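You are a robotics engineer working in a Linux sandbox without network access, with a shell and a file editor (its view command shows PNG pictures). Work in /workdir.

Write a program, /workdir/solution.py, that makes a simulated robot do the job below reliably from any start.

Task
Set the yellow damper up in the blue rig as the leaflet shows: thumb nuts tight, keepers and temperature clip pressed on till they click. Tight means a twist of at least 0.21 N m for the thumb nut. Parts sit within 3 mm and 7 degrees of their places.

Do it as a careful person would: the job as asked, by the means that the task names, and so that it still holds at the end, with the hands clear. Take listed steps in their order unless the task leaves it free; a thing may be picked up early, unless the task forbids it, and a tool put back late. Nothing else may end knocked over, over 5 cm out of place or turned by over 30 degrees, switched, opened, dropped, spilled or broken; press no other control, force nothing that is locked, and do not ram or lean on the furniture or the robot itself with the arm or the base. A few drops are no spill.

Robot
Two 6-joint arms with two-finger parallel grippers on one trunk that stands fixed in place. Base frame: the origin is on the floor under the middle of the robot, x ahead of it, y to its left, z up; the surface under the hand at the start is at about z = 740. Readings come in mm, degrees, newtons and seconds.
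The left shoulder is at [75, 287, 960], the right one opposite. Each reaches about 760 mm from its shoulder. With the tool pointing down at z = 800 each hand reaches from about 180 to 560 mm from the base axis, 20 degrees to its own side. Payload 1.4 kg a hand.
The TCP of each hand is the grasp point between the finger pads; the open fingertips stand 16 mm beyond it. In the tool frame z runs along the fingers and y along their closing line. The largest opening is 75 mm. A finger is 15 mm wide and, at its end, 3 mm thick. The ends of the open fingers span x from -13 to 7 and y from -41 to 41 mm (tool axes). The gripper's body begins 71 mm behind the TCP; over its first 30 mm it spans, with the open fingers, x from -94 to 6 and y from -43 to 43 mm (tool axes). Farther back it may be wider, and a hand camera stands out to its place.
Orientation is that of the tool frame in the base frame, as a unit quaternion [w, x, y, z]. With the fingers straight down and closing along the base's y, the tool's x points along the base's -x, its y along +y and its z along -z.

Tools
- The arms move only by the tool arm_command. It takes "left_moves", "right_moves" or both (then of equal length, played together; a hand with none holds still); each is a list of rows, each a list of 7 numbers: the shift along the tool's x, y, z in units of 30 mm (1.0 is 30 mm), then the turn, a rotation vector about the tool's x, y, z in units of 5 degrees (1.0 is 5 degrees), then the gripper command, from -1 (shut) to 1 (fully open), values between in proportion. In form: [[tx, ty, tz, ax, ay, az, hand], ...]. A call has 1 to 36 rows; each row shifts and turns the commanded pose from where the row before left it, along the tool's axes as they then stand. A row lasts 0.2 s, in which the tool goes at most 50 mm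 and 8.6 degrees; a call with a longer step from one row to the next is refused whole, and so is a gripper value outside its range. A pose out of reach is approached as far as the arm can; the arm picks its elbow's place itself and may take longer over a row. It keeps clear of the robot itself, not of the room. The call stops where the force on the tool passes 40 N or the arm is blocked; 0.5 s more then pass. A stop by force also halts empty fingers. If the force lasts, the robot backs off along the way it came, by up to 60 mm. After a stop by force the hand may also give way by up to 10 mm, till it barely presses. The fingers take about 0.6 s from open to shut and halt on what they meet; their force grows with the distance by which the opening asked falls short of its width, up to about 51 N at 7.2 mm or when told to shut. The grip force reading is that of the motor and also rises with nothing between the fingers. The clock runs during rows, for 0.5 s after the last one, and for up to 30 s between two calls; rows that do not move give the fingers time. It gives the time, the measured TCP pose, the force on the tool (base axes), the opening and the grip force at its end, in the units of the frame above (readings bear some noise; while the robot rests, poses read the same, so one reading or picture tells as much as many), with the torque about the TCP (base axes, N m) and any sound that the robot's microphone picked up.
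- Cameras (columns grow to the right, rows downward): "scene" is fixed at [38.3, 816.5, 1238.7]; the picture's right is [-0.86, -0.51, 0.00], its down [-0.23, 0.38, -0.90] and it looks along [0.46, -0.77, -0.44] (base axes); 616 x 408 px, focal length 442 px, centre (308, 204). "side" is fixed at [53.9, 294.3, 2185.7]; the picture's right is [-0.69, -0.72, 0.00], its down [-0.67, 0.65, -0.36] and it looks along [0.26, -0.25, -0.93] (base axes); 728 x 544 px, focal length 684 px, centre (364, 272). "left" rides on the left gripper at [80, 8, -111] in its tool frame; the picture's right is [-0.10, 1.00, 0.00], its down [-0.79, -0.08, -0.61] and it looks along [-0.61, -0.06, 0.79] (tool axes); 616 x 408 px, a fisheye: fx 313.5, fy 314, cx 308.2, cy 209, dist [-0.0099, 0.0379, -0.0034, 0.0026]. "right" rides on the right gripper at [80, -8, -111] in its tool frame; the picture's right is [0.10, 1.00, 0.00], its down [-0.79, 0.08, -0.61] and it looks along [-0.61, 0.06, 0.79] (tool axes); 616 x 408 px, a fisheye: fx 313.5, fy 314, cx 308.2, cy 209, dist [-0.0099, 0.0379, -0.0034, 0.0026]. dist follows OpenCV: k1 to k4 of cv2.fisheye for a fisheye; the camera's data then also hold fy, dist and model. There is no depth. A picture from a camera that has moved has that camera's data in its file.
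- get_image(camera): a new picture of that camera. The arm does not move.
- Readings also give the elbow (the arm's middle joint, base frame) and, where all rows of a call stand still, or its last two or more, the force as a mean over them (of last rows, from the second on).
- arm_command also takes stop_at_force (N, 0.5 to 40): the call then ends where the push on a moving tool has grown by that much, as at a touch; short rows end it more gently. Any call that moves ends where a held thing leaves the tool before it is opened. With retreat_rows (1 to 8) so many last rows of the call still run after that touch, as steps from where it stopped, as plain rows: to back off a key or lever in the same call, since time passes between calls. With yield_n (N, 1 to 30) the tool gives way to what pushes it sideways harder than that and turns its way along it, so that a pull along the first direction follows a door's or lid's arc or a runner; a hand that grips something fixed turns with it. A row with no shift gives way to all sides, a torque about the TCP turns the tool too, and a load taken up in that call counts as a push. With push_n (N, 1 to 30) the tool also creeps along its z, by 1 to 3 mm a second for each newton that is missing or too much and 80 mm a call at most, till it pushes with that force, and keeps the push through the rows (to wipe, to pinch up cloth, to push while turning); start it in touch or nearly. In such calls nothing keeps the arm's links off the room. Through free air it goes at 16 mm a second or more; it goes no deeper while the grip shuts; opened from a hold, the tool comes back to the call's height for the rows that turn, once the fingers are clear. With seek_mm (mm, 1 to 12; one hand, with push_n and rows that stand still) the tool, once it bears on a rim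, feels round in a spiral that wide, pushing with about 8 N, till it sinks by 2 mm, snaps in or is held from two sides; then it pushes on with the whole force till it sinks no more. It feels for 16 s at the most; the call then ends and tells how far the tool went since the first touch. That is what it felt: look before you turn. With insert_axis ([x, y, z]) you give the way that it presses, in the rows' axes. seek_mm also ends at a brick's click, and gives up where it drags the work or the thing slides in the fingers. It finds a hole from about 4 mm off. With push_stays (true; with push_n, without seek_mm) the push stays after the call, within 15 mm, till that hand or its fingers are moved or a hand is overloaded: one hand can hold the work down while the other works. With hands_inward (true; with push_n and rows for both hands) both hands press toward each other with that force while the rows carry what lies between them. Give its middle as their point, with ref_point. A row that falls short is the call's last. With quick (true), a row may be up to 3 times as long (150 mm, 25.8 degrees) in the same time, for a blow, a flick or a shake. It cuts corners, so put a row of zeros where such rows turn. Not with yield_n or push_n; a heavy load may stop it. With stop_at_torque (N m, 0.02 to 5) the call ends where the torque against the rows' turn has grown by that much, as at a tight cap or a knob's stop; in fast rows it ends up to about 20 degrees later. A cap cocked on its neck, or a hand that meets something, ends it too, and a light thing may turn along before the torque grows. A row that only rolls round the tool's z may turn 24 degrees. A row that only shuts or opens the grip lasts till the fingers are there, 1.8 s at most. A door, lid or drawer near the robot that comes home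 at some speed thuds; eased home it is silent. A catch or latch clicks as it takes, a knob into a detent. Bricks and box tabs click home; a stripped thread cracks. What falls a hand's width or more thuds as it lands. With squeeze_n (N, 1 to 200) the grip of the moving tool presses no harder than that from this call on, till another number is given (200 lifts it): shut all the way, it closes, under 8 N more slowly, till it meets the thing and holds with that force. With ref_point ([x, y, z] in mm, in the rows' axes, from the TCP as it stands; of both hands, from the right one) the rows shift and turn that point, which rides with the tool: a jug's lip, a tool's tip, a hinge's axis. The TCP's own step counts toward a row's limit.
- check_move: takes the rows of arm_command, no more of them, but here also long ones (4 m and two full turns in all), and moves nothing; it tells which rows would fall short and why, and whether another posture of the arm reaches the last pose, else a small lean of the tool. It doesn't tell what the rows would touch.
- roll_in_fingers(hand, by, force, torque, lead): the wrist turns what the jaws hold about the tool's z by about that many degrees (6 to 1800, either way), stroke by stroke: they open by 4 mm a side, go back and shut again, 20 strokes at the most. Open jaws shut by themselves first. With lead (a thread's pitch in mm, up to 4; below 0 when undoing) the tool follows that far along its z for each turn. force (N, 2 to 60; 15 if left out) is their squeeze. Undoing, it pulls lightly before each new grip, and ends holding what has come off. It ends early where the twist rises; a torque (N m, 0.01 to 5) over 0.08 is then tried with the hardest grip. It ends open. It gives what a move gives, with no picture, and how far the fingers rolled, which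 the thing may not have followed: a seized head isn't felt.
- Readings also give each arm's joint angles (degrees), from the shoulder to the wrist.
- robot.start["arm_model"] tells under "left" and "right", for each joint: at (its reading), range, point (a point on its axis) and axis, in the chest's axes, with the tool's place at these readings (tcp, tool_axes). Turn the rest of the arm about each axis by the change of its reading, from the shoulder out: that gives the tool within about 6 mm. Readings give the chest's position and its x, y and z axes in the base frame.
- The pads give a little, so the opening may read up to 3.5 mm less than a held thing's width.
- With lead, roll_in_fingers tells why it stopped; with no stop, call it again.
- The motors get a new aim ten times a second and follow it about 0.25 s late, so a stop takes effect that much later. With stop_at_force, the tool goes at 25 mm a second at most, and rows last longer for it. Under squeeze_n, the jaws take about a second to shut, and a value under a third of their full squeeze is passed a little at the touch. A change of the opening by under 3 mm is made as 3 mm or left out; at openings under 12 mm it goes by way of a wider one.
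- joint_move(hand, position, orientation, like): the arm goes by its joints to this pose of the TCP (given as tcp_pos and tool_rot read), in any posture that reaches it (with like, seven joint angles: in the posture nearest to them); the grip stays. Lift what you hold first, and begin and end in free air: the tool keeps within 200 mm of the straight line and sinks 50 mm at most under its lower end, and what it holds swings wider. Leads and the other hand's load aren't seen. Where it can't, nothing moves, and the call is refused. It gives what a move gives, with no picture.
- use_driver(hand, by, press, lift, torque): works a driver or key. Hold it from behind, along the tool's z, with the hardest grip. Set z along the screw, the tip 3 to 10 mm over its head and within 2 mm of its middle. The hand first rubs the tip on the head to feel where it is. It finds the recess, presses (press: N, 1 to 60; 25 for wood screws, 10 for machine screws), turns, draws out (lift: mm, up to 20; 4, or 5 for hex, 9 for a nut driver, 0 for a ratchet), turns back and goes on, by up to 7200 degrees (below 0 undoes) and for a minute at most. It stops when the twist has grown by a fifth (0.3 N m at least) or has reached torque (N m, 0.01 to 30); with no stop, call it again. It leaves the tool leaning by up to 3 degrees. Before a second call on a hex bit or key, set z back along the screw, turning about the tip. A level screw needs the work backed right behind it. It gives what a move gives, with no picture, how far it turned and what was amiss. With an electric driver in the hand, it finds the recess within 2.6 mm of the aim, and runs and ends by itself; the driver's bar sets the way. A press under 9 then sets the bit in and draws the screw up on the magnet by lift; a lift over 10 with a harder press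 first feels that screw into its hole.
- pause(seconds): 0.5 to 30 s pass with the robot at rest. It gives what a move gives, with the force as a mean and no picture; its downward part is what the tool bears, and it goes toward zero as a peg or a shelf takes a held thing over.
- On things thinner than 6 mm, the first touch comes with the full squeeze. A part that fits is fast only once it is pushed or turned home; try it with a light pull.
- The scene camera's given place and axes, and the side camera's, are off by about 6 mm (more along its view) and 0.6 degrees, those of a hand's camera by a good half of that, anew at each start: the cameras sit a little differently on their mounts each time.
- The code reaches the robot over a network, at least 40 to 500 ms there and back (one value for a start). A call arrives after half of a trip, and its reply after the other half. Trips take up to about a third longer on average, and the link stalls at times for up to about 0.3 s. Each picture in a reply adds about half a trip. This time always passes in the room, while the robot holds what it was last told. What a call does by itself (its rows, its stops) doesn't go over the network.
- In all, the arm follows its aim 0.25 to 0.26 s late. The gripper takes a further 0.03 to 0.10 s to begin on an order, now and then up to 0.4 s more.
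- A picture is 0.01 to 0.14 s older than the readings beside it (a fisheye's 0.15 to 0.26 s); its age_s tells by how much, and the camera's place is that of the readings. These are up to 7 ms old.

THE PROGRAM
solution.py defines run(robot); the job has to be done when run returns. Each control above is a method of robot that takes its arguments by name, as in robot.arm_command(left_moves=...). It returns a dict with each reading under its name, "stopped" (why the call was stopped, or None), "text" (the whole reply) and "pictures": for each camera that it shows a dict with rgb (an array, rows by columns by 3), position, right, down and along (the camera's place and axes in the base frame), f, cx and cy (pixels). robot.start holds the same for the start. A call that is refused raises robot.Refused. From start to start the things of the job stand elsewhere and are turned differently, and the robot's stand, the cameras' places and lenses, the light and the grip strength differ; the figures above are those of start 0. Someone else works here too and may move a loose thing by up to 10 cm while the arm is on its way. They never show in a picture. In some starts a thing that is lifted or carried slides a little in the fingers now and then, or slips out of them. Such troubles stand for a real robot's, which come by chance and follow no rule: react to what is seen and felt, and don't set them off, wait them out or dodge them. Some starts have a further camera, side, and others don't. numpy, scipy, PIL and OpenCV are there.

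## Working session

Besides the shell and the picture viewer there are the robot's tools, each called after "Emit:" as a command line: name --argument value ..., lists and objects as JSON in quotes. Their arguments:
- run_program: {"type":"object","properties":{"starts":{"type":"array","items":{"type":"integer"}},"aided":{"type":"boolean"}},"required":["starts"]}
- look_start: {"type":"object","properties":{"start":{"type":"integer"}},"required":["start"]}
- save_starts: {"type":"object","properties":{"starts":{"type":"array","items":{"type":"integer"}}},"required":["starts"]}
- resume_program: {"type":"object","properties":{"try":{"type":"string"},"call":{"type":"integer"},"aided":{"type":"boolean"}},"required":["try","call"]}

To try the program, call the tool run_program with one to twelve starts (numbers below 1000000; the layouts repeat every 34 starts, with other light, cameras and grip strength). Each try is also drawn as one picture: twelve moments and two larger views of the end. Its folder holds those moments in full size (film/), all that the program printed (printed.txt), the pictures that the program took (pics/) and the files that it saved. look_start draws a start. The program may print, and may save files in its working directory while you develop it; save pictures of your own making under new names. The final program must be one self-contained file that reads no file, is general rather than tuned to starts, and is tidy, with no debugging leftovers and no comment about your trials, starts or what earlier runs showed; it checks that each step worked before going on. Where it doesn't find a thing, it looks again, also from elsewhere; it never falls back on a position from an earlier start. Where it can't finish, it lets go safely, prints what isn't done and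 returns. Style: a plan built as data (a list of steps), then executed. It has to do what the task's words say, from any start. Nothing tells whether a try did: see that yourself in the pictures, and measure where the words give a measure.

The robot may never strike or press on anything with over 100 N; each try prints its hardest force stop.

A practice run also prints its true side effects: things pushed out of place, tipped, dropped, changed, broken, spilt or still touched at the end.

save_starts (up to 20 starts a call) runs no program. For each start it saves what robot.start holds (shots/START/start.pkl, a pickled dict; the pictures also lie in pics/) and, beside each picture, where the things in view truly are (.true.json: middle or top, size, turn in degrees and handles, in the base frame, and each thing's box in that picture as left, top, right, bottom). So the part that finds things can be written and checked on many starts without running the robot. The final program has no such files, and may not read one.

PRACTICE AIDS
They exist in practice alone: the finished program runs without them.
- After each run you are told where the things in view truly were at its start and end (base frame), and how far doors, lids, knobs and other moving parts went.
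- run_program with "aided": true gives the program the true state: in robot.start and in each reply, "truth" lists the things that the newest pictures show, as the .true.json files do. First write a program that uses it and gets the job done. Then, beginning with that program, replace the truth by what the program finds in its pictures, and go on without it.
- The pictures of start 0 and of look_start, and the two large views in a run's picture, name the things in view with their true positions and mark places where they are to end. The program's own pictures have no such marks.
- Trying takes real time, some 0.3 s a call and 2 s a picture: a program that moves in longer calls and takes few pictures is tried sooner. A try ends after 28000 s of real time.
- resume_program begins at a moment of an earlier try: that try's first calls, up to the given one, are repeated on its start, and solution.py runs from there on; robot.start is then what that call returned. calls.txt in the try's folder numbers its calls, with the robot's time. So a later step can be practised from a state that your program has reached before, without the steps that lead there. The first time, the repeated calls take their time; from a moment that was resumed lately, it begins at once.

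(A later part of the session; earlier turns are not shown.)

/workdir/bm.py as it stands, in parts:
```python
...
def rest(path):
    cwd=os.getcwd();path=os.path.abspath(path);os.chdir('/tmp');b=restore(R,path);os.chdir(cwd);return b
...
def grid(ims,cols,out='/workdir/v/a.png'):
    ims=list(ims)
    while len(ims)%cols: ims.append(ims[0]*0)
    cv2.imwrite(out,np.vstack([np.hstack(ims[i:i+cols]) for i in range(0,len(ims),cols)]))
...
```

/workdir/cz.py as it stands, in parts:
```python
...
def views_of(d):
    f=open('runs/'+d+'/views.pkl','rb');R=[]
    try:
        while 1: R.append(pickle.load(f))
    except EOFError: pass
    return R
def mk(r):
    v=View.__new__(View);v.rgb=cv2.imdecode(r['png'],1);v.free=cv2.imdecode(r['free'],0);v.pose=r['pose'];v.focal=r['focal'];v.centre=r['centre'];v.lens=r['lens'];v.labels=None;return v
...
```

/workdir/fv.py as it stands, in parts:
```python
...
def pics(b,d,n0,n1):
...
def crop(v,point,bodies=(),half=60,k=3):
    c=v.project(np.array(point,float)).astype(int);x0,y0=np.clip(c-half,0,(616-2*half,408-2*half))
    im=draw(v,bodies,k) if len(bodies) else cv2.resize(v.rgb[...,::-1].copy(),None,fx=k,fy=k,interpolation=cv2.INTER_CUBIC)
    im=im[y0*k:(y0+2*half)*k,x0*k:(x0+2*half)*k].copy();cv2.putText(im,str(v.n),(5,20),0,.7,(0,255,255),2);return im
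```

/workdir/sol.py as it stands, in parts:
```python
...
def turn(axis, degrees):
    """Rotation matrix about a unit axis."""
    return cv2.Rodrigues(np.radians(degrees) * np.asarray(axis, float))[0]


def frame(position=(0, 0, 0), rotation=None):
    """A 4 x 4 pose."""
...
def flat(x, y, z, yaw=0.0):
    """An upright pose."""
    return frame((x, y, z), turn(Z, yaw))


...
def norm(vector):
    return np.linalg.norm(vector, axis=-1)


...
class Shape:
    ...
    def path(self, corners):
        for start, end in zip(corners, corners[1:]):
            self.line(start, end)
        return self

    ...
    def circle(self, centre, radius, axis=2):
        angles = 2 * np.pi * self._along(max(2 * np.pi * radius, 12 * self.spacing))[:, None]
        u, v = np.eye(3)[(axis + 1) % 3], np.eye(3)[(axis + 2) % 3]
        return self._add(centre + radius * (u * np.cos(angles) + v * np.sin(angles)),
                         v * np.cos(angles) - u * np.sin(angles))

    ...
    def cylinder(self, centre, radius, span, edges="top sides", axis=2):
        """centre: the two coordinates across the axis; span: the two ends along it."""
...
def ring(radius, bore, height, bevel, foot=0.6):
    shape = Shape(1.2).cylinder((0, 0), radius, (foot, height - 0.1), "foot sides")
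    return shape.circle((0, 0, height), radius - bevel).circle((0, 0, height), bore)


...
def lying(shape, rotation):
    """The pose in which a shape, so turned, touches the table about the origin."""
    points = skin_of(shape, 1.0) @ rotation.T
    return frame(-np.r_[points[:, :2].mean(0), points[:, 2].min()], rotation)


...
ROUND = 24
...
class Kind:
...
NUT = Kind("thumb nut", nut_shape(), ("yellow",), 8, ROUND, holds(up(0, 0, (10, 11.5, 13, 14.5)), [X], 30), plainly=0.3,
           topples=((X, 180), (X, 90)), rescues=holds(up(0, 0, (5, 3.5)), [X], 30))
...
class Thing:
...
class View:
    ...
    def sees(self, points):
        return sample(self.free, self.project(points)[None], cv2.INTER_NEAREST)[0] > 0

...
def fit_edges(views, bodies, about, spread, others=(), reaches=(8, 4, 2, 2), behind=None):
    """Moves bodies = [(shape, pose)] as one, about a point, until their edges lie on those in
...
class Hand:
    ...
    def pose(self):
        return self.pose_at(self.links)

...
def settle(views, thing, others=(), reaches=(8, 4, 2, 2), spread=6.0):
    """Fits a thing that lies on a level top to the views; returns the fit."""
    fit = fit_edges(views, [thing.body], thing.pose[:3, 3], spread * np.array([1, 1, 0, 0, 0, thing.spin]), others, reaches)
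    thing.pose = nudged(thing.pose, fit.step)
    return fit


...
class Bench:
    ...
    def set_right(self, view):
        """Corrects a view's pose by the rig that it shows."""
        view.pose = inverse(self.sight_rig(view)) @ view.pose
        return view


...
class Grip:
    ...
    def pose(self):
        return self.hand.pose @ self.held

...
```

```bash
cd /workdir && cat src/c_shape.py src/e_view.py; cat fv.py t_f2.py
```

```text
# ---------------------------------------------------------------- shapes

class Shape:
    """Boxes and cylinders, with the edges of them that show in a picture."""

    def __init__(self, spacing=2.0):
        self.spacing = spacing
        self.boxes, self.cylinders, self.outlines = [], [], []
        self.points, self.tangents = np.zeros((0, 3)), np.zeros((0, 3))

    def _add(self, points, tangents):
        self.points = np.vstack([self.points, points])
        self.tangents = np.vstack([self.tangents, np.broadcast_to(tangents, points.shape)])
        return self

    def _along(self, length):
        count = max(2, int(length / self.spacing))
        return (np.arange(count) + 0.5) / count

    def line(self, start, end):
        start, span = np.array(start, float), np.subtract(end, start)
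        return self._add(start + self._along(norm(span))[:, None] * span, span / norm(span))

    def path(self, corners):
        for start, end in zip(corners, corners[1:]):
            self.line(start, end)
        return self

    def rectangle(self, xs, ys, z):
        return self.path([(xs[i], ys[j], z) for i, j in ((0, 0), (1, 0), (1, 1), (0, 1), (0, 0))])

    def circle(self, centre, radius, axis=2):
        angles = 2 * np.pi * self._along(max(2 * np.pi * radius, 12 * self.spacing))[:, None]
        u, v = np.eye(3)[(axis + 1) % 3], np.eye(3)[(axis + 2) % 3]
        return self._add(centre + radius * (u * np.cos(angles) + v * np.sin(angles)),
                         v * np.cos(angles) - u * np.sin(angles))

    def box(self, xs, ys, zs, edges="top sides"):
        self.boxes.append(np.array([xs, ys, zs], float).T)
        if "top" in edges:
            self.rectangle(xs, ys, zs[1])
        if "foot" in edges:
            self.rectangle(xs, ys, zs[0])
        if "sides" in edges:
            for x, y in itertools.product(xs, ys):
                self.line((x, y, zs[0]), (x, y, zs[1]))
        return self

    def cylinder(self, centre, radius, span, edges="top sides", axis=2):
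        """centre: the two coordinates across the axis; span: the two ends along it."""
        foot, top = (np.insert(np.array(centre, float), axis, end) for end in span)
        self.cylinders.append((foot, radius, span[1] - span[0], axis))
        if "top" in edges:
            self.circle(top, radius, axis)
        if "foot" in edges:
            self.circle(foot, radius, axis)
        if "sides" in edges:
            self.outlines.append((foot + self._along(span[1] - span[0])[:, None] * (top - foot),
                                  radius, np.eye(3)[axis]))
        return self

    @property
    def reach(self):
        """How far the shape goes from its origin."""
        return norm(self.points).max()

    @property
    def middle(self):
        return self.points.mean(0)

    def edges(self, eye):
        """Points and tangents of all edges, with the cylinders' outlines as seen from eye."""
        points, tangents = [self.points], [self.tangents]
        for spine, radius, axis in self.outlines:
            toward = eye - spine[0]
            toward = toward - (toward @ axis) * axis
            distance = norm(toward)
            if distance > 1.5 * radius:
                cosine = radius / distance
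                across = np.cross(axis, toward) * np.sqrt(1 - cosine ** 2)
                for side in (1, -1):
                    points.append(spine + (toward * cosine + side * across) * cosine)
                    tangents.append(np.broadcast_to(axis, spine.shape))
        return np.vstack(points), np.vstack(tangents)

    def hides(self, eye, points, grow=-0.25):
        """Which of the points lie behind the solids, grown by a margin, as seen from eye."""
        rays = points - eye
        rays = np.where(np.abs(rays) < 1e-9, 1e-9, rays)
        hidden = np.zeros(len(points), bool)
        for low, high in self.boxes:
            first, second = (low - grow - eye) / rays, (high + grow - eye) / rays
            enter, leave = np.minimum(first, second).max(1), np.maximum(first, second).min(1)
            hidden |= (enter < leave) & (enter < 1) & (leave > 0)
        for foot, radius, length, axis in self.cylinders:
            across = [(axis + 1) % 3, (axis + 2) % 3]
            start, step = (eye - foot)[across], rays[:, across]
            a, b = (step * step).sum(1), step @ start
            root = np.sqrt(np.maximum(b * b - a * (start @ start - (radius + grow) ** 2), 0))
            first = (foot[axis] - grow - eye[axis]) / rays[:, axis]
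            second = (foot[axis] + length + grow - eye[axis]) / rays[:, axis]
            enter = np.maximum(np.minimum(first, second), (-b - root) / a)
            leave = np.minimum(np.maximum(first, second), (-b + root) / a)
            hidden |= (enter < leave) & (enter < 1) & (leave > 0)
        return hidden

    def skin(self, spacing):
        """Points all over the solids' surfaces."""
        def steps(low, high):
            return np.linspace(low, high, int(np.ceil((high - low) / spacing)) + 1)

        faces = []
        for box, axis in itertools.product(self.boxes, range(3)):
            lines = [box[:, axis] if other == axis else steps(*box[:, other]) for other in range(3)]
            faces.append(np.stack(np.meshgrid(*lines), -1).reshape(-1, 3))
        for foot, radius, length, axis in self.cylinders:
            rims = [(radius, along) for along in steps(0, length)]
            rims += itertools.product(steps(0, radius)[:-1], (0, length))
            for size, along in rims:
                angles = steps(0, 2 * np.pi * size) / max(size, 1e-9)
                faces.append(foot + np.insert(size * np.c_[np.cos(angles), np.sin(angles)], axis, along, 1))
        return np.vstack(faces)

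    def distance(self, points):
        """How far each point is from the solids (negative inside)."""
        nearest = np.full(points.shape[:-1], np.inf)
        gaps = [np.maximum(low - points, points - high) for low, high in self.boxes]
        for foot, radius, length, axis in self.cylinders:
            offset = points - foot
            gaps.append(np.stack([norm(np.delete(offset, axis, -1)) - radius,
                                  np.abs(offset[..., axis] - length / 2) - length / 2], -1))
        for gap in gaps:
            nearest = np.minimum(nearest, norm(np.maximum(gap, 0)) + np.minimum(gap.max(-1), 0))
        return nearest


@functools.cache
def skin_of(shape, spacing):
    return shape.skin(spacing).astype(np.float32)


# ---------------------------------------------------------------- pictures and edge fitting

TONES = np.array([[0.25, 1, 0.5], [0.5, -1, 0.5], [0.25, 0, -1]], np.float32)  # light, red, yellow


def given_camera_pose(picture):
    axes = np.array([picture["right"], picture["down"], picture["along"]], float).T
    return frame(picture["position"], Rotation.from_matrix(axes).as_matrix())


def sample(image, pixels, how=cv2.INTER_LINEAR):
    return cv2.remap(image, pixels.astype(np.float32), None, how)


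class View:
    """A picture of a hand camera; pose is the camera's (x right, y down, z along)."""

    def __init__(self, picture, pose):
        self.pose = pose
        self.rgb = np.ascontiguousarray(picture["rgb"], np.uint8)
        self.focal = np.array([picture["f"], picture.get("fy", picture["f"])])
        self.centre = np.array([picture["cx"], picture["cy"]])
        self.lens = np.r_[np.asarray(picture["dist"], float)[::-1], 1.0]
        self.free = np.zeros(self.rgb.shape[:2], np.uint8)
        self.free[4:-4, 4:-4] = 1
        self.hand = self.links = self.labels = None

    def project(self, points):
        local = (points - self.pose[:3, 3]) @ self.pose[:3, :3]
        radius = np.maximum(norm(local[..., :2]), 1e-9)
        angle = np.arctan2(radius, local[..., 2])
        bent = angle * np.polyval(self.lens, np.minimum(angle, 1.5) ** 2)
        return self.centre + self.focal * local[..., :2] * (bent / radius)[..., None]

    def rays(self, pixels):
        """The pixels' directions in the camera's axes."""
        offset = (np.asarray(pixels, float) - self.centre) / self.focal
        bent = np.maximum(norm(offset), 1e-9)
        angle = bent
        for _ in range(8):
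            angle = bent / np.polyval(self.lens, angle ** 2)
        return np.concatenate([offset * (np.sin(angle) / bent)[..., None], np.cos(angle)[..., None]], -1)

    def blank_out(self, points, margin):
        """Marks what the points' hull covers as not showing the scene."""
        hull = cv2.convexHull(self.project(points).round().astype(np.int32))
        cv2.fillPoly(self.free, [hull], 0)
        cv2.polylines(self.free, [hull], True, 0, 2 * margin + 1)

    def sees(self, points):
        return sample(self.free, self.project(points)[None], cv2.INTER_NEAREST)[0] > 0

    def hidden(self, points, bodies, grow):
        """Which of the points lie behind any of bodies = [(shape, pose)], grown by a margin."""
        hidden = np.zeros(len(points), bool)
        for shape, pose in bodies:
            back = inverse(pose)
            hidden[~hidden] = shape.hides(apply(back, self.pose[:3, 3]), apply(back, points[~hidden]), grow)
        return hidden

    def unhidden(self, points, bodies):
        """Those of the points that are in the picture and not behind the bodies."""
        points = points[self.sees(points)]
        return points[~self.hidden(points, bodies, -0.25)]

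    def visible_edges(self, bodies, others=(), behind=None):
        """Edge points and tangents of bodies that nothing hides. behind: only those that this body would hide."""
        eye = self.pose[:3, 3]
        found = [(shape.edges(apply(inverse(pose), eye)), pose) for shape, pose in bodies]
        points = np.vstack([apply(pose, edge[0]) for edge, pose in found])
        tangents = np.vstack([edge[1] @ pose[:3, :3].T for edge, pose in found])
        keep = self.sees(points)
        if behind:
            keep[keep] = self.hidden(points[keep], [behind], -1.2)
        for group, grow in ((bodies, -0.25), (others, 1.5)):
            keep[keep] = ~self.hidden(points[keep], group, grow)
        return points[keep], tangents[keep]

    def edge_profiles(self, points, tangents, reach):
        """For each edge point: its normal's gradient by the point's place, and the contrast
        at half-pixel steps along that normal."""
        pixels = self.project(points)
        slopes = np.stack([(self.project(points + 0.1 * axis) - pixels) / 0.1 for axis in np.eye(3)], -1)
        along = np.einsum("nij,nj->ni", slopes, tangents)
        along /= np.maximum(norm(along), 1e-9)[:, None]
        normals = along[:, ::-1] * (1, -1)
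        steps = np.arange(-2 * reach - 4, 2 * reach + 5) / 2
        places = pixels[:, None] + steps[:, None] * normals[:, None]
        tones = sum(sample(self.rgb, places + side * along[:, None], cv2.INTER_CUBIC) @ TONES
                    for side in (-1.0, 0.0, 1.0)) / 3
        contrast = norm(tones[:, 3:] + tones[:, 2:-1] - tones[:, 1:-2] - tones[:, :-3]) / 2
        contrast = (contrast[:, 1:] + contrast[:, :-1]) / (2 * tones[..., 0].mean(1, keepdims=True) + 60)
        contrast *= sample(self.free, places[:, 2:-2], cv2.INTER_NEAREST)
        return np.einsum("ni,nij->nj", normals, slopes), contrast


def on_level(eye, rays, z):
    """Where rays from eye meet the level z."""
    return eye + rays * ((z - eye[..., 2]) / np.minimum(rays[..., 2], -1e-3))[..., None]


def nearest_edges(contrast, expected, width):
    """For each profile the offset (pixels) of the likeliest edge about expected, and its strength."""
    left, middle, right = contrast[:, :-2], contrast[:, 1:-1], contrast[:, 2:]
    peaks = (middle > left) & (middle >= right) & (left > 0) & (right > 0)
    steps = (np.arange(middle.shape[1]) - middle.shape[1] // 2) / 2
    offsets = steps + (right - left) / np.maximum(2 * middle - left - right, 1e-6) / 4
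    strength = peaks * middle ** 2 / (middle ** 2 + 0.12 ** 2)
    score = strength * np.sqrt(middle) * np.exp(-0.5 * ((steps - expected[:, None]) / width) ** 2)
    best = np.arange(len(score)), score.argmax(1)
    return np.where(peaks[best], offsets[best], 0), strength[best]


def covariance(deviations, pose=frame()):
    """The covariance of a six-part step, from its standard deviations along and about a pose's axes."""
    axes = np.kron(np.eye(2), pose[:3, :3])
    return axes * np.maximum(deviations, 1e-3) ** 2 @ axes.T


@dataclass
class Fit:
    step: np.ndarray         # how the bodies have to be nudged
    information: np.ndarray  # inverse covariance of that step, from the pictures alone
    support: float           # share of the visible edges that the pictures confirm
    count: int               # number of visible edge points


def fit_edges(views, bodies, about, spread, others=(), reaches=(8, 4, 2, 2), behind=None):
    """Moves bodies = [(shape, pose)] as one, about a point, until their edges lie on those in
    the views. spread: standard deviations (or the covariance) of the six-part step."""
    prior = np.linalg.inv(spread if np.ndim(spread) == 2 else covariance(spread))
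    step, fit = np.zeros(6), Fit(np.zeros(6), np.zeros((6, 6)), 0.0, 0)
    for reach in reaches:
        moved = [(shape, nudged(pose, step, about)) for shape, pose in bodies]
        rows, contrasts = [], []
        for view in views:
            points, tangents = view.visible_edges(moved, others, behind)
            if len(points):
                gradient, contrast = view.edge_profiles(points, tangents, reach)
                rows.append(np.c_[gradient, np.radians(np.cross(points - about - step[:3], gradient))])
                contrasts.append(contrast)
        if sum(map(len, rows)) < 8:
            return Fit(step, np.zeros((6, 6)), 0.0, 0)
        rows, contrast, change = np.vstack(rows), np.vstack(contrasts), np.zeros(6)
        for width in np.geomspace(reach, max(reach / 3, 0.8), 4):
            offsets, strength = nearest_edges(contrast, rows @ change, width)
            for _ in range(2):
                miss = offsets - rows @ change
                weights = strength / (1 + (miss / width) ** 2) ** 2
                information = (rows.T * weights) @ rows / max(width, 1.5) ** 2
                pull = (rows.T * weights) @ offsets / max(width, 1.5) ** 2
                change = np.linalg.solve(information + prior, pull - prior @ step)
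        step = difference(nudged(nudged(frame(about), step), change), frame(about))
        support = np.mean(strength / (1 + (offsets - rows @ change) ** 4))
        fit = Fit(step, information, float(support), len(rows))
    return fit


from bm import *
def moves(d):
    f=open('runs/'+d+'/moves.pkl','rb');R_=[]
    try:
        while 1: R_.append(pickle.load(f))
    except EOFError: pass
    return R_
def pics(b,d,n0,n1):
    M=moves(d);out=[];st=pickle.load(open('runs/'+d+'/sv.pkl','rb'))[-1];mount={}
    for h in b.hands:
        mount[h.name]=inverse(forward(h.side,np.delete(st[h.name+'_joint angles'],2)))@given_camera_pose(st['pictures'][h.name])
    for f in sorted(glob.glob('runs/'+d+'/pics/*.png'),key=lambda f:int(os.path.basename(f).split('_')[0])):
        n,name=os.path.basename(f)[:-4].split('_');n=int(n)
        if not n0-250<=n<=n1+250 or name not in('left','right'): continue
        h=next(h for h in b.hands if h.name==name);j=json.load(open(f[:-4]+'.json'));C=given_camera_pose(j)
        MM=[m for m in M if m['hand']==name and abs(m['n']-n)<300]
        P=forward(h.side,np.array([m['q1'] for m in MM]))@mount[name]
        e=norm(P[:,:3,3]-C[:3,3])+100*norm(P[:,:3,2]-C[:3,2])+np.abs([m['n']-n for m in MM])/300;m=MM[e.argmin()]
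        if not n0<=m['n']<=n1 or e.min()>8: continue
        p=dict(rgb=cv2.imread(f)[...,::-1],**{k:j[k] for k in('f','fy','cx','cy','dist')})
        links=np.clip(m['q0'],m['q1']-PLAY,m['q1']+PLAY)
        v=View(p,h.pose_at(links)@h.mount);v.hand,v.links,v.n,v.file=h,links,m['n'],n;h.width=m['w'];h.hide_fingers(v);out.append(v)
    return out
def crop(v,point,bodies=(),half=60,k=3):
    c=v.project(np.array(point,float)).astype(int);x0,y0=np.clip(c-half,0,(616-2*half,408-2*half))
    im=draw(v,bodies,k) if len(bodies) else cv2.resize(v.rgb[...,::-1].copy(),None,fx=k,fy=k,interpolation=cv2.INTER_CUBIC)
    im=im[y0*k:(y0+2*half)*k,x0*k:(x0+2*half)*k].copy();cv2.putText(im,str(v.n),(5,20),0,.7,(0,255,255),2);return im
from fv import *
def pr(*a):
    if a[0] in('made out',): print('  ',*a)
sol.note=pr
for d,c,kind,n0,n1,P in (('045_start39',7,WASHER,438,470,(436,313,749)),('045_start45',8,WASHER,616,650,(558,216,741)),('045_start62',15,SADDLE,976,1100,(621,64,760)),('045_start43',4,DAMPER,237,274,(356,-28,758))):
    b=rest('runs/%s/c%d.pkl'%(d,c));o=np.r_[origin(b),740];V=pics(b,d,n0,n1);P=np.array(P)-o
    t=max(b.loose_ones(kind),key=lambda t:t.pose[1,3]);b.loose.remove(t)
    spots = [(0, -30, 19), (0, 30, 19), *cells([(-24, 25), (-54, 55)], 8.0, 12).reshape(-1, 3)]
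    perches=[stand.pose @ flat(*spot) for stand in b.loose_ones(STAND) for spot in spots if kind is WASHER]
    area=np.clip(P[:2,None]+(-130,170),TOP[:,:1],TOP[:,1:]);t0=time.process_time()
    g=Seeker(V,area,b.bodies()).fallen(kind,perches)
    print(d,P,len(V),[(x.middle.round(),round(tilt_of(x.pose))) for x in g[:6]],'%.0fs'%(time.process_time()-t0));t0=time.process_time()
    V=[v for v in V if v.sees(P[None])[0]];V.sort(key=lambda v:norm(v.pose[:3,3]-P));V=[b.set_right(v) for v in V[:3]]
    x=b.make_out(V,kind,P[:2,None]+np.array([-30,30])*kind.shape.reach/15,perches)
    print('  ->',x and (apply(x.pose,MID[kind.name]),tilt_of(x.pose)),'%.0fs'%(time.process_time()-t0))
    if x: pickle.dump(x.pose,open('v/fallen_%s.pkl'%d[-2:],'wb'))
```

```bash
cd /workdir && cat dev.py mk.py build.sh ed.py t_flip.py; cat lg.sh cl.sh
```

```text
import sys;sys.path.insert(0,'/workdir')
import sol
from sol import *
import pickle,time,os,re
np.set_printoptions(suppress=True,precision=2,linewidth=200)
KINDS={k.name:k for k in vars(sol).values() if isinstance(k,Kind)}
TRUE={'load cell':'load cell','crosshead':'crosshead block','damper':'test damper','spacer':'eye spacer','bush':'eye bush','washer':'eye washer','weight':'load weight','sensor':'stroke sensor','saddle':'load saddle','thumb nut':'thumb nut','keeper':'sensor keeper'}
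class Spy:
    def __init__(s,robot,n=0): s.r=robot;s.n=n;s.start=robot.start;s.Refused=robot.Refused;s.truth=None;s.t=robot.start.get('time_s',0);s.f=open('calls.log','a')
    def __getattr__(s,k):
        def call(**kw):
            key='left_moves' if 'left_moves' in kw else 'right_moves'
            if G.drop and G.carrying and k=='arm_command' and len(kw[key])>=9:
                j=min(G.drop,len(kw[key])-4);G.drop=0;rows=[list(x) for x in kw[key][:j+3]]
                for x in rows[j:]: x[6]=1
                s.r.arm_command(**{key:rows});r=s.r.arm_command(**{key:[[0,0,0,0,0,0,-1]]*3});s.n+=2;r['stopped']='forced drop';return r
            r=getattr(s.r,k)(**kw);s.n+=1;s.truth=r.get('truth',s.truth);s.t=r.get('time_s',s.t)
            h='left' if 'left_moves' in kw or kw.get('hand')=='left' else 'right'
            if k!='get_image':
                t=r['text'];ex=[l for l in t.split('\n') if not re.match(r'(left|right)[_ ]|time_s|chest',l)]
                s.f.write('%d %s %.1f %s %s F%s T%s w%s %s %s\n'%(s.n,k,s.t,h,r.get(h+'_tcp_pos'),r.get(h+'_ft_force'),r.get(h+'_wrist_torque'),r.get(h+'_grip_width'),{a:(len(b) if 'moves' in a else b) for a,b in kw.items() if a not in('position','orientation','like','hand')},' | '.join(ex)[:600]));s.f.flush()
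            return r
        return call
class G: drop=0;carrying=False;drops={};spy=None;k=0;last=None;f=None;views=[]
def say(*a):
    if G.f is None: G.f=open('log.txt','a')
    print('[%d %.0f]'%(G.spy.n,G.spy.t),*[('%.2f'%x if isinstance(x,float) else x) for x in a],file=G.f,flush=True)
def note(*a):
    if a[0]=='surveyed': G.views=a[1];return
    if a[0]=='candidate' and G.spy.n<95: return
    if len(a)>1 and isinstance(a[1],View):
        v,bodies,fit=a[1:4]
        if G.last is None or G.last[0] is not v:
            G.k+=1;G.last=(v,cv2.resize(v.rgb[...,::-1].copy(),None,fx=2,fy=2,interpolation=cv2.INTER_CUBIC))
            os.makedirs('o',exist_ok=True)
        im=G.last[1];col=(255,0,255) if a[0]!='rig' else (0,255,0)
        for u in v.project(v.visible_edges(bodies)[0]): cv2.circle(im,tuple(((u+.5)*32-8).astype(int)),12,col,-1,cv2.LINE_AA,4)
        cv2.imwrite('o/%04d.jpg'%G.spy.n,im)
        names={id(k.shape):k.name for k in KINDS.values()}
        with open('views.pkl','ab') as f: pickle.dump(dict(n=G.spy.n,tag=a[0],png=cv2.imencode('.png',v.rgb)[1],free=cv2.imencode('.png',v.free)[1],pose=v.pose,focal=v.focal,centre=v.centre,lens=v.lens,tool=v.pose@inverse(v.hand.mount),hand=v.hand.name,wood=v.hand.wood,bodies=[(names.get(id(s),'rig'),p) for s,p in bodies],truth=G.spy.truth,support=fit.support),f)
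        say(a[0],'step',fit.step,'sup',fit.support,'n',fit.count,*a[4:])
    else: say(*a)
sol.note=note
def dump(b,name):
    hs=[{k:v for k,v in vars(h).items() if k!='robot'} for h in b.hands]
    pickle.dump((G.spy.n,hs,[[(t.kind.name,t.pose) for t in L] for L in (b.loose,b.placed)],b.working and b.working.name),open(name+'.pkl','wb'));say('checkpoint',name)
def restore(robot,path):
    n,hs,L,w=pickle.load(open(path,'rb'));G.spy=Spy(robot,n);b=Fitter.__new__(Fitter);b.hands=[]
    for d in hs:
        h=Hand.__new__(Hand);h.heard='';vars(h).update(d);h.robot=G.spy;b.hands.append(h)
    b.loose,b.placed=[[Thing(KINDS[k],p) for k,p in l] for l in L];b.working=next((h for h in b.hands if h.name==w),None)
    b.grip=b.doubtful=None;b.shunned=[];b.dropped=set();b.chance=np.random.default_rng(0)
    return b
def fresh(robot):
    G.spy=Spy(robot);return Fitter(G.spy)
def survey(b):
    b.survey();views=G.views;pickle.dump([dict(hand=v.hand.name,links=v.links,png=cv2.imencode('.png',v.rgb)[1]) for v in views]+[G.spy.start],open('sv.pkl','wb'));dump(b,'c0')
def go(b,first=None,last=18):
    first=len(b.placed) if first is None else first;failed=set()
    for i in range(first,last):
        if any(j in failed for j in NEEDS.get(i,())): failed.add(i);continue
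        G.drop=G.drops.get(i,0);t=time.process_time();ok=b.carry_out(STEPS[i]);say('STEP',i,'ok' if ok else 'FAILED','cpu',time.process_time()-t,tr(STEPS[i].kind))
        if not ok:
            print('FAILED',i);failed.add(i)
            if i<5: break
            b.doubtful=None
            with contextlib.suppress(Setback): b.put_right(STEPS[i])
        dump(b,'c%d'%(i+1))
    if last==18: b.stand_down(STEPS[i])
def tr(kind):
    return [(t['centre'],t['yaw'],t['tilt'],t['foot_top_z']) for t in G.spy.truth or [] if t['name']==TRUE.get(kind.name) or 'clip' in t['name'] and kind is CLIP]
_cmd=Hand.command
def _command(h,aims,hold=0,**o):
    a0,q0=h.aim.copy(),h.joints.copy();r=_cmd(h,aims,hold,**o)
    with open('moves.pkl','ab') as f: pickle.dump(dict(n=G.spy.n,hand=h.name,a0=a0,q0=q0,aims=np.array(aims),hold=hold,q1=h.joints.copy(),F=h.force,T=h.torque,w=h.width,touch=h.touching,stop=r,load=h.load.copy()),f)
    return r
Hand.command=_command
def peek(h,kind):
    os.makedirs('o',exist_ok=True);v=h.look();cv2.imwrite('o/%04d.jpg'%G.spy.n,cv2.resize(v.rgb[...,::-1].copy(),None,fx=2,fy=2,interpolation=cv2.INTER_CUBIC));return tr(kind)
NEEDS={7:[5],8:[6],9:[7],10:[8],12:[11],13:[11],16:[15],17:[16]}
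_travel=Bench.travel
def _trav(b,hand,pose,grip=None):
    G.carrying=bool(grip)
    try: return _travel(b,hand,pose,grip)
    finally: G.carrying=False
Bench.travel=_trav
_again=Fitter.find_again
def _ag(b,thing,step):
    try: _again(b,thing,step)
    finally: say('again',thing.kind.name,[(t.middle,round(tilt_of(t.pose))) for t in b.loose if t.kind is thing.kind],tr(thing.kind))
Fitter.find_again=_ag
"""python mk.py release | log | drops  -> solution.py"""
import ast,sys,os,re
os.system('./build.sh');s=open('sol.py').read()
def release(s):
    lines=s.split('\n');kill=set()
    for n in ast.walk(ast.parse(s)):
        if isinstance(n,ast.FunctionDef) and n.name=='note': kill|=set(range(n.lineno-1,n.end_lineno+2))
        if isinstance(n,ast.Expr) and isinstance(n.value,ast.Call) and getattr(n.value.func,'id','')=='note': kill|=set(range(n.lineno-1,n.end_lineno))
        if isinstance(n,ast.For) and all(isinstance(c,ast.Expr) and getattr(getattr(c.value,'func',0),'id','')=='note' for c in n.body): kill.add(n.lineno-1)
    s='\n'.join(l for i,l in enumerate(lines) if i not in kill).rstrip()+'\n';ast.parse(s);assert 'note(' not in s;return s
if sys.argv[1]=='release': out=release(s)
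else:
    d=open('dev.py').read().split('\n',3)[3].replace('vars(sol)','dict(globals())').replace('sol.note=note\n','')
    drops=open('drops.py').read() if sys.argv[1]=='drops' else 'DROPS={}\n'
    out=s+'\n\n'+d+drops+'''
def run(robot):
    G.drops=DROPS.get(int((re.findall(r'start(\\d+)',os.getcwd()) or [0])[-1]),{})
    b=fresh(robot);survey(b);go(b)
'''
open(sys.argv[2] if len(sys.argv)>2 else 'solution.py','w').write(out)
#!/bin/bash
cd /workdir; cat src/[a-y]_*.py > sol.py
def sub(f,a,b):
    f='/workdir/src/'+f if '/' not in f else f
    s=open(f).read();assert s.count(a)>=1,(f,a);open(f,'w').write(s.replace(a,b))
def between(f,a,b,new):
    f='/workdir/src/'+f
    s=open(f).read();i=s.index(a);j=s.index(b,i) if b else len(s);open(f,'w').write(s[:i]+new+s[j:])
from bm import *
def flip(kind,pose,step):
    t=Thing(kind,pose);s=''
    t0=time.process_time()
    for k in range(5):
        x=plan_transfer(b.hands,t,step,b.terrain(t)) or plan_transfer(b.hands,t,step,b.terrain(t),rescue=True)
        if not x: s+=' NONE';break
        tool=t.pose@x.grasp;end=x.target@x.grasp
        a=lambda T:'p%d r%d'%tuple(np.degrees(np.arcsin([-T[2,0],T[2,1]])))
        s+=' | %s c%d %s at %s -> tilt %d (%d,%d) %s'%(x.hand.name[0],x.cost,a(tool),apply(x.grasp,FINGER_END).round().astype(int),tilt_of(x.target),*x.target[:2,3],a(end))
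        if x.final: break
        t.pose=x.target
        if t.tumbled:
            up=x.target[2,:3];R_=list(kind.rests)+[r for r in kind.tumbles if tilt_of(r)<tilt_of(pose)-20]
            r=min(R_,key=lambda r:abs(tilt_of(r)-tilt_of(x.target))+(0 if kind.symmetry>1 else 40*norm(r[2,:3]-up)))
            if kind is SADDLE: r=UPRIGHT
            t.pose=flat(*x.target[:2,3],0,yaw_of(x.target@inverse(r)))@r;pose=t.pose;s+=' falls %d'%tilt_of(r)
    print(kind.name,s,'%.0fs'%(time.process_time()-t0),flush=True)
if sys.argv[1]=='real':
    for d,c,kind in (('39',7,WASHER),('45',8,WASHER),('62',15,SADDLE),('43',4,DAMPER)):
        b=rest('runs/045_start%s/c%d.pkl'%(d,c));b.loose.remove(max(b.loose_ones(kind),key=lambda t:t.pose[1,3]))
        flip(kind,pickle.load(open('v/fallen_%s.pkl'%d,'rb')),STEPS[c])
else:
  for st in map(int,sys.argv[2:]):
    k=STEPS[st].kind;b=rest('runs/043_start%s/c%d.pkl'%(sys.argv[1],st));b.loose.remove(max(b.loose_ones(k),key=lambda t:t.pose[1,3]))
    T=b.terrain();sp=T.free_spots(min(k.shape.reach,40)+10,6)
    for i,r in enumerate(k.tumbles or k.rests):
        for j in (0,3):
            P=[p for p in resting_places(Thing(k,r),[r],T,[sp[j%len(sp)]])];p=P[(i*5+j*3)%min(len(P),20)]
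            print(k.topples and (k.topples[i][0].argmax(),k.topples[i][1]),p[:2,3].round(),end=' ');flip(k,p,STEPS[st])
#!/bin/bash
# lg.sh run first last : log lines between call numbers
awk -v a=$2 -v b=$3 '{n=substr($1,2)+0} n>=a && n<=b' runs/$1/log.txt | grep -v "^\[[0-9 ]*\] rig\|base step" | uniq | sed 's/  */ /g; s/\[ /[/g; s/ \]/]/g' | cut -c1-${4:-200}
#!/bin/bash
awk -v a=$2 -v b=$3 '$1>=a && $1<=b' runs/$1/calls.log | sed 's/arm_command/ac/; s/the commanded pose is now the measured one//; s/stops so far: [0-9]*//; s/_moves//' | cut -c1-${4:-170}
```

```bash
cd /workdir && cat bm.py cz.py t_k2.py; ./lg.sh 046_start81 640 800 260 | grep -v "candidate" | head -60
```

```text
import os,sys,glob,json
os.environ['OMP_NUM_THREADS']='1'
from dev import *
import dev
class R: start={};Refused=Exception
MID={'load cell':(0,31,35.5),'crosshead':(0,-12.5,35.5),'damper':(0,0,18),'spacer':(0,0,6),'bush':(0,0,13.5),'washer':(0,0,1.5),'weight':(0,0,7),'sensor':(0,0,8),'saddle':(0,0,22.5),'thumb nut':(0,0,8),'keeper':(0,0,7.5)}
sol.note=lambda *a:None
def rest(path):
    cwd=os.getcwd();path=os.path.abspath(path);os.chdir('/tmp');b=restore(R,path);os.chdir(cwd);return b
def load(d):
    b=rest(d+'/c0.pkl');sv=pickle.load(open(d+'/sv.pkl','rb'));st=sv[-1];views=[]
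    for r in sv[:-1]:
        h=next(h for h in b.hands if h.name==r['hand']);p=dict(st['pictures'][h.name]);p['rgb']=cv2.imdecode(r['png'],1)
        v=View(p,h.pose_at(r['links'])@h.mount);v.hand,v.links=h,r['links'];h.width=75;h.hide_fingers(v);views.append(v)
    return b,views
def truth(s):
    T={}
    for f in glob.glob(f'/workdir/shots/{s%34}/pics/*.true.json'):
        for t in json.load(open(f))['things']: T[(t['name'],tuple(t['centre']))]=t
    return list(T.values())
def start_of(d): return int(d.rstrip('/').split('start')[-1])
def origin(b):
    o=-np.mean([apply(h.base,shoulder(h.side))[:2]-shoulder(h.side)[:2] for h in b.hands],0)
    return np.round((o-(15,27.8))/50)*50+(15,27.8)
def errors(b,s):
    o=np.r_[origin(b),740];out=[]
    for t in truth(s):
        k=next(k for k,n in TRUE.items() if n==t['name']);c=[x for x in b.loose if x.kind.name==k]
        if not c: out.append((k,999,0));continue
        x=min(c,key=lambda x:norm(apply(x.pose,MID[k])+o-t['centre']))
        out.append((k,norm((apply(x.pose,MID[k])+o-t['centre'])),wrap(yaw_of(x.pose)-t['yaw']-90,360/x.kind.symmetry)*(x.kind.symmetry<5)))
    return out
def mosaic(views,area=((-300,400),(-600,600)),z=5,cell=1.0):
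    P=cells(np.array(area),z,cell);acc=np.zeros(P.shape);W=np.zeros(P.shape[:2])
    for v in views:
        px=v.project(P);t=v.pose[:3,3]-P;w=(300**2*t[...,2]/norm(t)**3)**6*sample(v.free,px,cv2.INTER_NEAREST)
        acc+=sample(v.rgb,px)*w[...,None];W+=w
    return (acc/(W[...,None]+1e-30)).astype(np.uint8)[...,::-1].copy()
def overlay(b,views,area=((-300,400),(-600,600)),cell=1.0):
    im=mosaic(views,area,5,cell)
    for t in b.loose+b.placed:
        for p in apply(t.pose,t.kind.shape.points[::2]):
            cv2.circle(im,(int((p[1]-area[1][0])/cell),int((p[0]-area[0][0])/cell)),0,(255,0,255))
    return im[::-1,::-1].copy()
def draw(v,bodies,k=2,col=(255,0,255),im=None):
    if im is None: im=cv2.resize(v.rgb[...,::-1].copy(),None,fx=k,fy=k,interpolation=cv2.INTER_CUBIC)
    for u in v.project(v.visible_edges(bodies)[0]): cv2.circle(im,tuple(((u+.5)*k*16-8).astype(int)),10,col,-1,cv2.LINE_AA,4)
    return im
def grid(ims,cols,out='/workdir/v/a.png'):
    ims=list(ims)
    while len(ims)%cols: ims.append(ims[0]*0)
    cv2.imwrite(out,np.vstack([np.hstack(ims[i:i+cols]) for i in range(0,len(ims),cols)]))
def report(b,d):
    e=errors(b,start_of(d))
    print(d,origin(b),'missing',[k.name for k in b.missing()],'bad',[(k,round(x,1),round(y)) for k,x,y in e if x>2.5 or abs(y)>2],'leaflet',[(t.pose[:2,3].round(),round(yaw_of(t.pose))) for t in b.loose if t.kind is LEAFLET],flush=True)
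if __name__=='__main__':
    for d in sorted(sum([glob.glob('runs/'+a) for a in sys.argv[2:]],[]),key=start_of):
        if sys.argv[1]=='saved': b=rest(d+'/c0.pkl')
        else: b,views=load(d);b.loose=[];b.take_stock(views,TOP)
        report(b,d)
from dev import *
def views_of(d):
    f=open('runs/'+d+'/views.pkl','rb');R=[]
    try:
        while 1: R.append(pickle.load(f))
    except EOFError: pass
    return R
def mk(r):
    v=View.__new__(View);v.rgb=cv2.imdecode(r['png'],1);v.free=cv2.imdecode(r['free'],0);v.pose=r['pose'];v.focal=r['focal'];v.centre=r['centre'];v.lens=r['lens'];v.labels=None;return v
if __name__=='__main__':
    ims=[]
    for r in views_of('037_start0')+views_of('036_start0'):
        if r['bodies'][0][0]=='temperature clip' and len(ims)<12:
            v=mk(r);c=v.project(apply(r['bodies'][0][1],(0,0,24))).astype(int)
            x0,y0=np.clip(c-(85,85),0,(616-170,408-170))
            im=cv2.resize(v.rgb[y0:y0+170,x0:x0+170,::-1],None,fx=2.2,fy=2.2,interpolation=cv2.INTER_CUBIC)
            im=(255*(im/255.)**.7).astype(np.uint8)
            cv2.putText(im,str(r['n']),(5,18),0,.6,(0,255,255),2);ims.append(im)
    cv2.imwrite('v/a.png',np.vstack([np.hstack(ims[i:i+4]) for i in range(0,12,4)]))
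from bm import *
from cz import views_of,mk
import collections
ds=[os.path.basename(d) for d in sorted(glob.glob('runs/04[35]_*'))]
S=collections.defaultdict(list);K=[]
for d in ds:
    for r in views_of(d):
        if r['tag'] in('held','pick look'):
            S[r['tag'],r['bodies'][0][0]].append((r['support'],d,r['n']))
            if r['bodies'][0][0]=='keeper' and r['tag']=='pick look' and r['support']>.4 and tilt_of(r['bodies'][0][1])<5: K.append(r)
for k,v in sorted(S.items()):
    v.sort();print(k,len(v),'med %.2f'%v[len(v)//2][0],[('%.2f'%s,d[2:3]+':'+d[9:],n) for s,d,n in v[:5]])
V=[(mk(r),r['bodies'][0][1]) for r in K[:50]]
for R0,top,h,foot in [(7.8,5.9,14.7,.5),(7.8,6.2,14.7,.5),(7.8,6.5,14.7,.5),(7.8,6.8,14.7,.5),(7.8,7.1,14.7,.5),(7.8,6.5,15,.5),(7.9,6.5,15,.5),(7.7,6.5,15,.5),(7.8,6.5,15,1.),(7.8,6.5,15,0),(7.8,6.5,14.3,.5)]:
    s=Shape(1.0).cylinder((0,0),R0,(foot,13),"foot sides").cylinder((0,0),top,(13,h),"top")
    F=[fit_edges([v],[(s,p)],p[:3,3],(1,1,.01,0,0,0),(),(3,2,2)) for v,p in V]
    G_=[fit_edges([v],[(s,p)],p[:3,3],(3,3,4,0,0,0),(),(3,2,2)) for v,p in V]
    print(R0,top,h,foot,'sup %.3f'%np.mean([f.support for f in F]),'free z %.2f +- %.2f'%(np.mean([f.step[2] for f in G_]),np.std([f.step[2] for f in G_])))
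[643 1312] stroke 49.07 stopped in row 14 (left hand): the torque grew by the amount asked; the commanded pose is now the measured one 1718.13 [0.08 -0.07 -0.12] [-6.36 0.36 -4.41] 
[649 1320] stroke 1.21 stopped in row 3 (left hand): the torque grew by the amount asked; the commanded pose is now the measured one 1719.34 [0.21 0.06 -0.1] [-0.9 0.71 -2.] 
[655 1327] after step [-0.38 0.14 0.08 -0.04 0.03 -0.] sup 0.46 n 157 [0.46, 0.48, 0.15, 0.17]
[655 1327] there 0.46 0.14 0.73
[655 1327] STEP 9 ok cpu 3.82 []
[655 1327] checkpoint c10
[655 1327] == thumb nut tight on the crosshead pin right 5.40 30 True 120.00 pitch 30.00 at [0. 0. 11.5] [100.37 -473.35 0.]
[661 1344] pick look step [0.04 0.1 0.14 -0. -0. 0.] sup 0.46 n 157 0.00
[671 1361] shut 28.80 30 [-0.42 -0.2 0.29 0.22 0.16 -0.07]
[674 1368] SETBACK stopped in row 19 (right hand): the held thing left the tool; the commanded pose is now the measured one
[706 1421] closer [74.24 -251.74 5.55] 180.00 3
[706 1421] made out [(array([74.41, -252.33, 5.55]), 180, np.float64(0.51)), (array([74.88, -252.52, 4.33]), 3, np.float64(0.49))]
[706 1421] again thumb nut [(array([74.41, -252.33, 5.55]), 180)] []
[706 1421] == thumb nut tight on the crosshead pin right 129.45 30 False 15.00 pitch 20.00 at [0. 0. 3.5] [74.41 -252.33 15.5]
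[710 1446] pick look step [-0.13 0.33 -0.17 0. -0. 0.] sup 0.58 n 27 0.78
[716 1460] pick look step [-0.17 0.28 -0.15 0. 0. 0.] sup 0.53 n 105 0.00
[728 1480] shut 29.20 30 [-0.73 0.01 -0.39 0.11 -0.29 -0.]
[733 1491] held step [-0.43 1.96 -0.01 0.07 0.02 0.02] sup 0.63 n 84
[734 1494] over [0.76 2.25 4.49 0.36 -0. 0.11] [-0.33 -0.42 -1.]
[738 1500] SETBACK it had to be tipped over
[766 1544] closer [-136.58 -155.79 5.55] 180.00 3
[766 1544] made out [(array([-136.48, -156.23, 5.55]), 180, np.float64(0.51)), (array([-136.67, -155.99, 5.64]), 5, np.float64(0.54))]
[766 1544] again thumb nut [(array([-136.67, -155.99, 5.64]), 5)] []
[766 1544] == thumb nut tight on the crosshead pin right 5.62 30 True 105.00 pitch 9.77 at [-0. 0. 14.5] [-136.5 -156.89 -4.26]
[770 1557] pick look step [1.22 0.23 -0.12 -0. 0. -0.] sup 0.49 n 157 0.00
[776 1568] shut 28.80 30 [-0.25 0.49 -0.22 -0.05 -0.28 -0.08]
[781 1575] held step [-0.06 0.03 -0. 0.23 -0.04 0.] sup 0.56 n 102
[784 1579] held step [0.02 0.06 -0.01 0.34 -0.08 0.] sup 0.55 n 102
[785 1580] over [0.78 0.03 4.23 0.15 -0.02 -0.14] [-0.22 -0.11 -1.]
[786 1582] dipped 7.82 [-0.9 -0.57 0.18 -0.41 1.03 -0.11] [-6.9 -3.2 -1.5]
[788 1586] pushed sideways [-0.17 1.73 0.72 -1.39 0.23 -0.68]
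[794 1600] stroke 105.03 None 105.03 [0.05 -0.04 0.05] [0.66 0.03 -0.8] 
[799 1614] stroke 104.77 None 209.80 [0.05 -0.02 0.08] [-0.23 0.44 -0.97] 
```

```bash
cd /workdir && cat > t_n.py <<'E'
from fv import *
from cz import views_of,mk
import collections
new=ring(14.8,5.5,15.6,0.4,6).cylinder((0,0),10,(0,6),"foot sides").circle((0,0,0),5.5)
new2=ring(14.8,5.5,15.6,0.4,6).cylinder((0,0),10,(0,6),"foot").circle((0,0,0),5.5)
old=NUT.shape
S=collections.defaultdict(list)
for d in [os.path.basename(d) for d in sorted(glob.glob('runs/046_*'))]:
    for r in views_of(d):
        if r['bodies'][0][0]=='thumb nut' and r['tag'] in('held','pick look','after'):
            v=mk(r);p=r['bodies'][0][1]
            S[r['tag']].append([fit_edges([v],[(s,p)],p[:3,3],(.5,.5,.5,.2,.2,0),(),(3,2,2)).support for s in (old,new,new2)])
for k,v in S.items(): print(k,len(v),np.mean(v,0),np.min(v,0))
b=rest('runs/046_start81/c10.pkl')
ims=[]
for n0,n1,P in ((700,716,(74.4,-252.3)),(760,772,(-136.5,-156.2))):
    V=[v for v in pics(b,'046_start81',n0,n1) if v.sees(np.array([[*P,8.]]))[0]];V.sort(key=lambda v:norm(v.pose[:3,3]-(*P,8)));V=[b.set_right(v) for v in V[:3]]
    for s in (old,new,new2):
        k=Kind('n',s,('yellow',),8,ROUND);out=[]
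        for rot in (frame(),lying(s,turn(X,180))):
            t=Thing(k,flat(*P,0)@rot);f=settle(V,t,(),(6,4,2,2),3);out.append(f.support)
        print(P,np.round(out,2))
    ims+=[crop(v,(*P,8),[(new,t.pose)],45,4) for v in V]
grid(ims,3)
E
python t_n.py
```

```text
pick look 35 [0.49 0.49 0.49] [0.36 0.38 0.38]
held 78 [0.55 0.54 0.54] [0.39 0.36 0.36]
after 31 [0.55 0.54 0.54] [0.36 0.36 0.36]
(74.4, -252.3) [0.25 0.44]
(74.4, -252.3) [0.25 0.4 ]
(74.4, -252.3) [0.25 0.4 ]
(-136.5, -156.2) [0.3  0.51]
(-136.5, -156.2) [0.3 0.5]
(-136.5, -156.2) [0.3  0.49]
```

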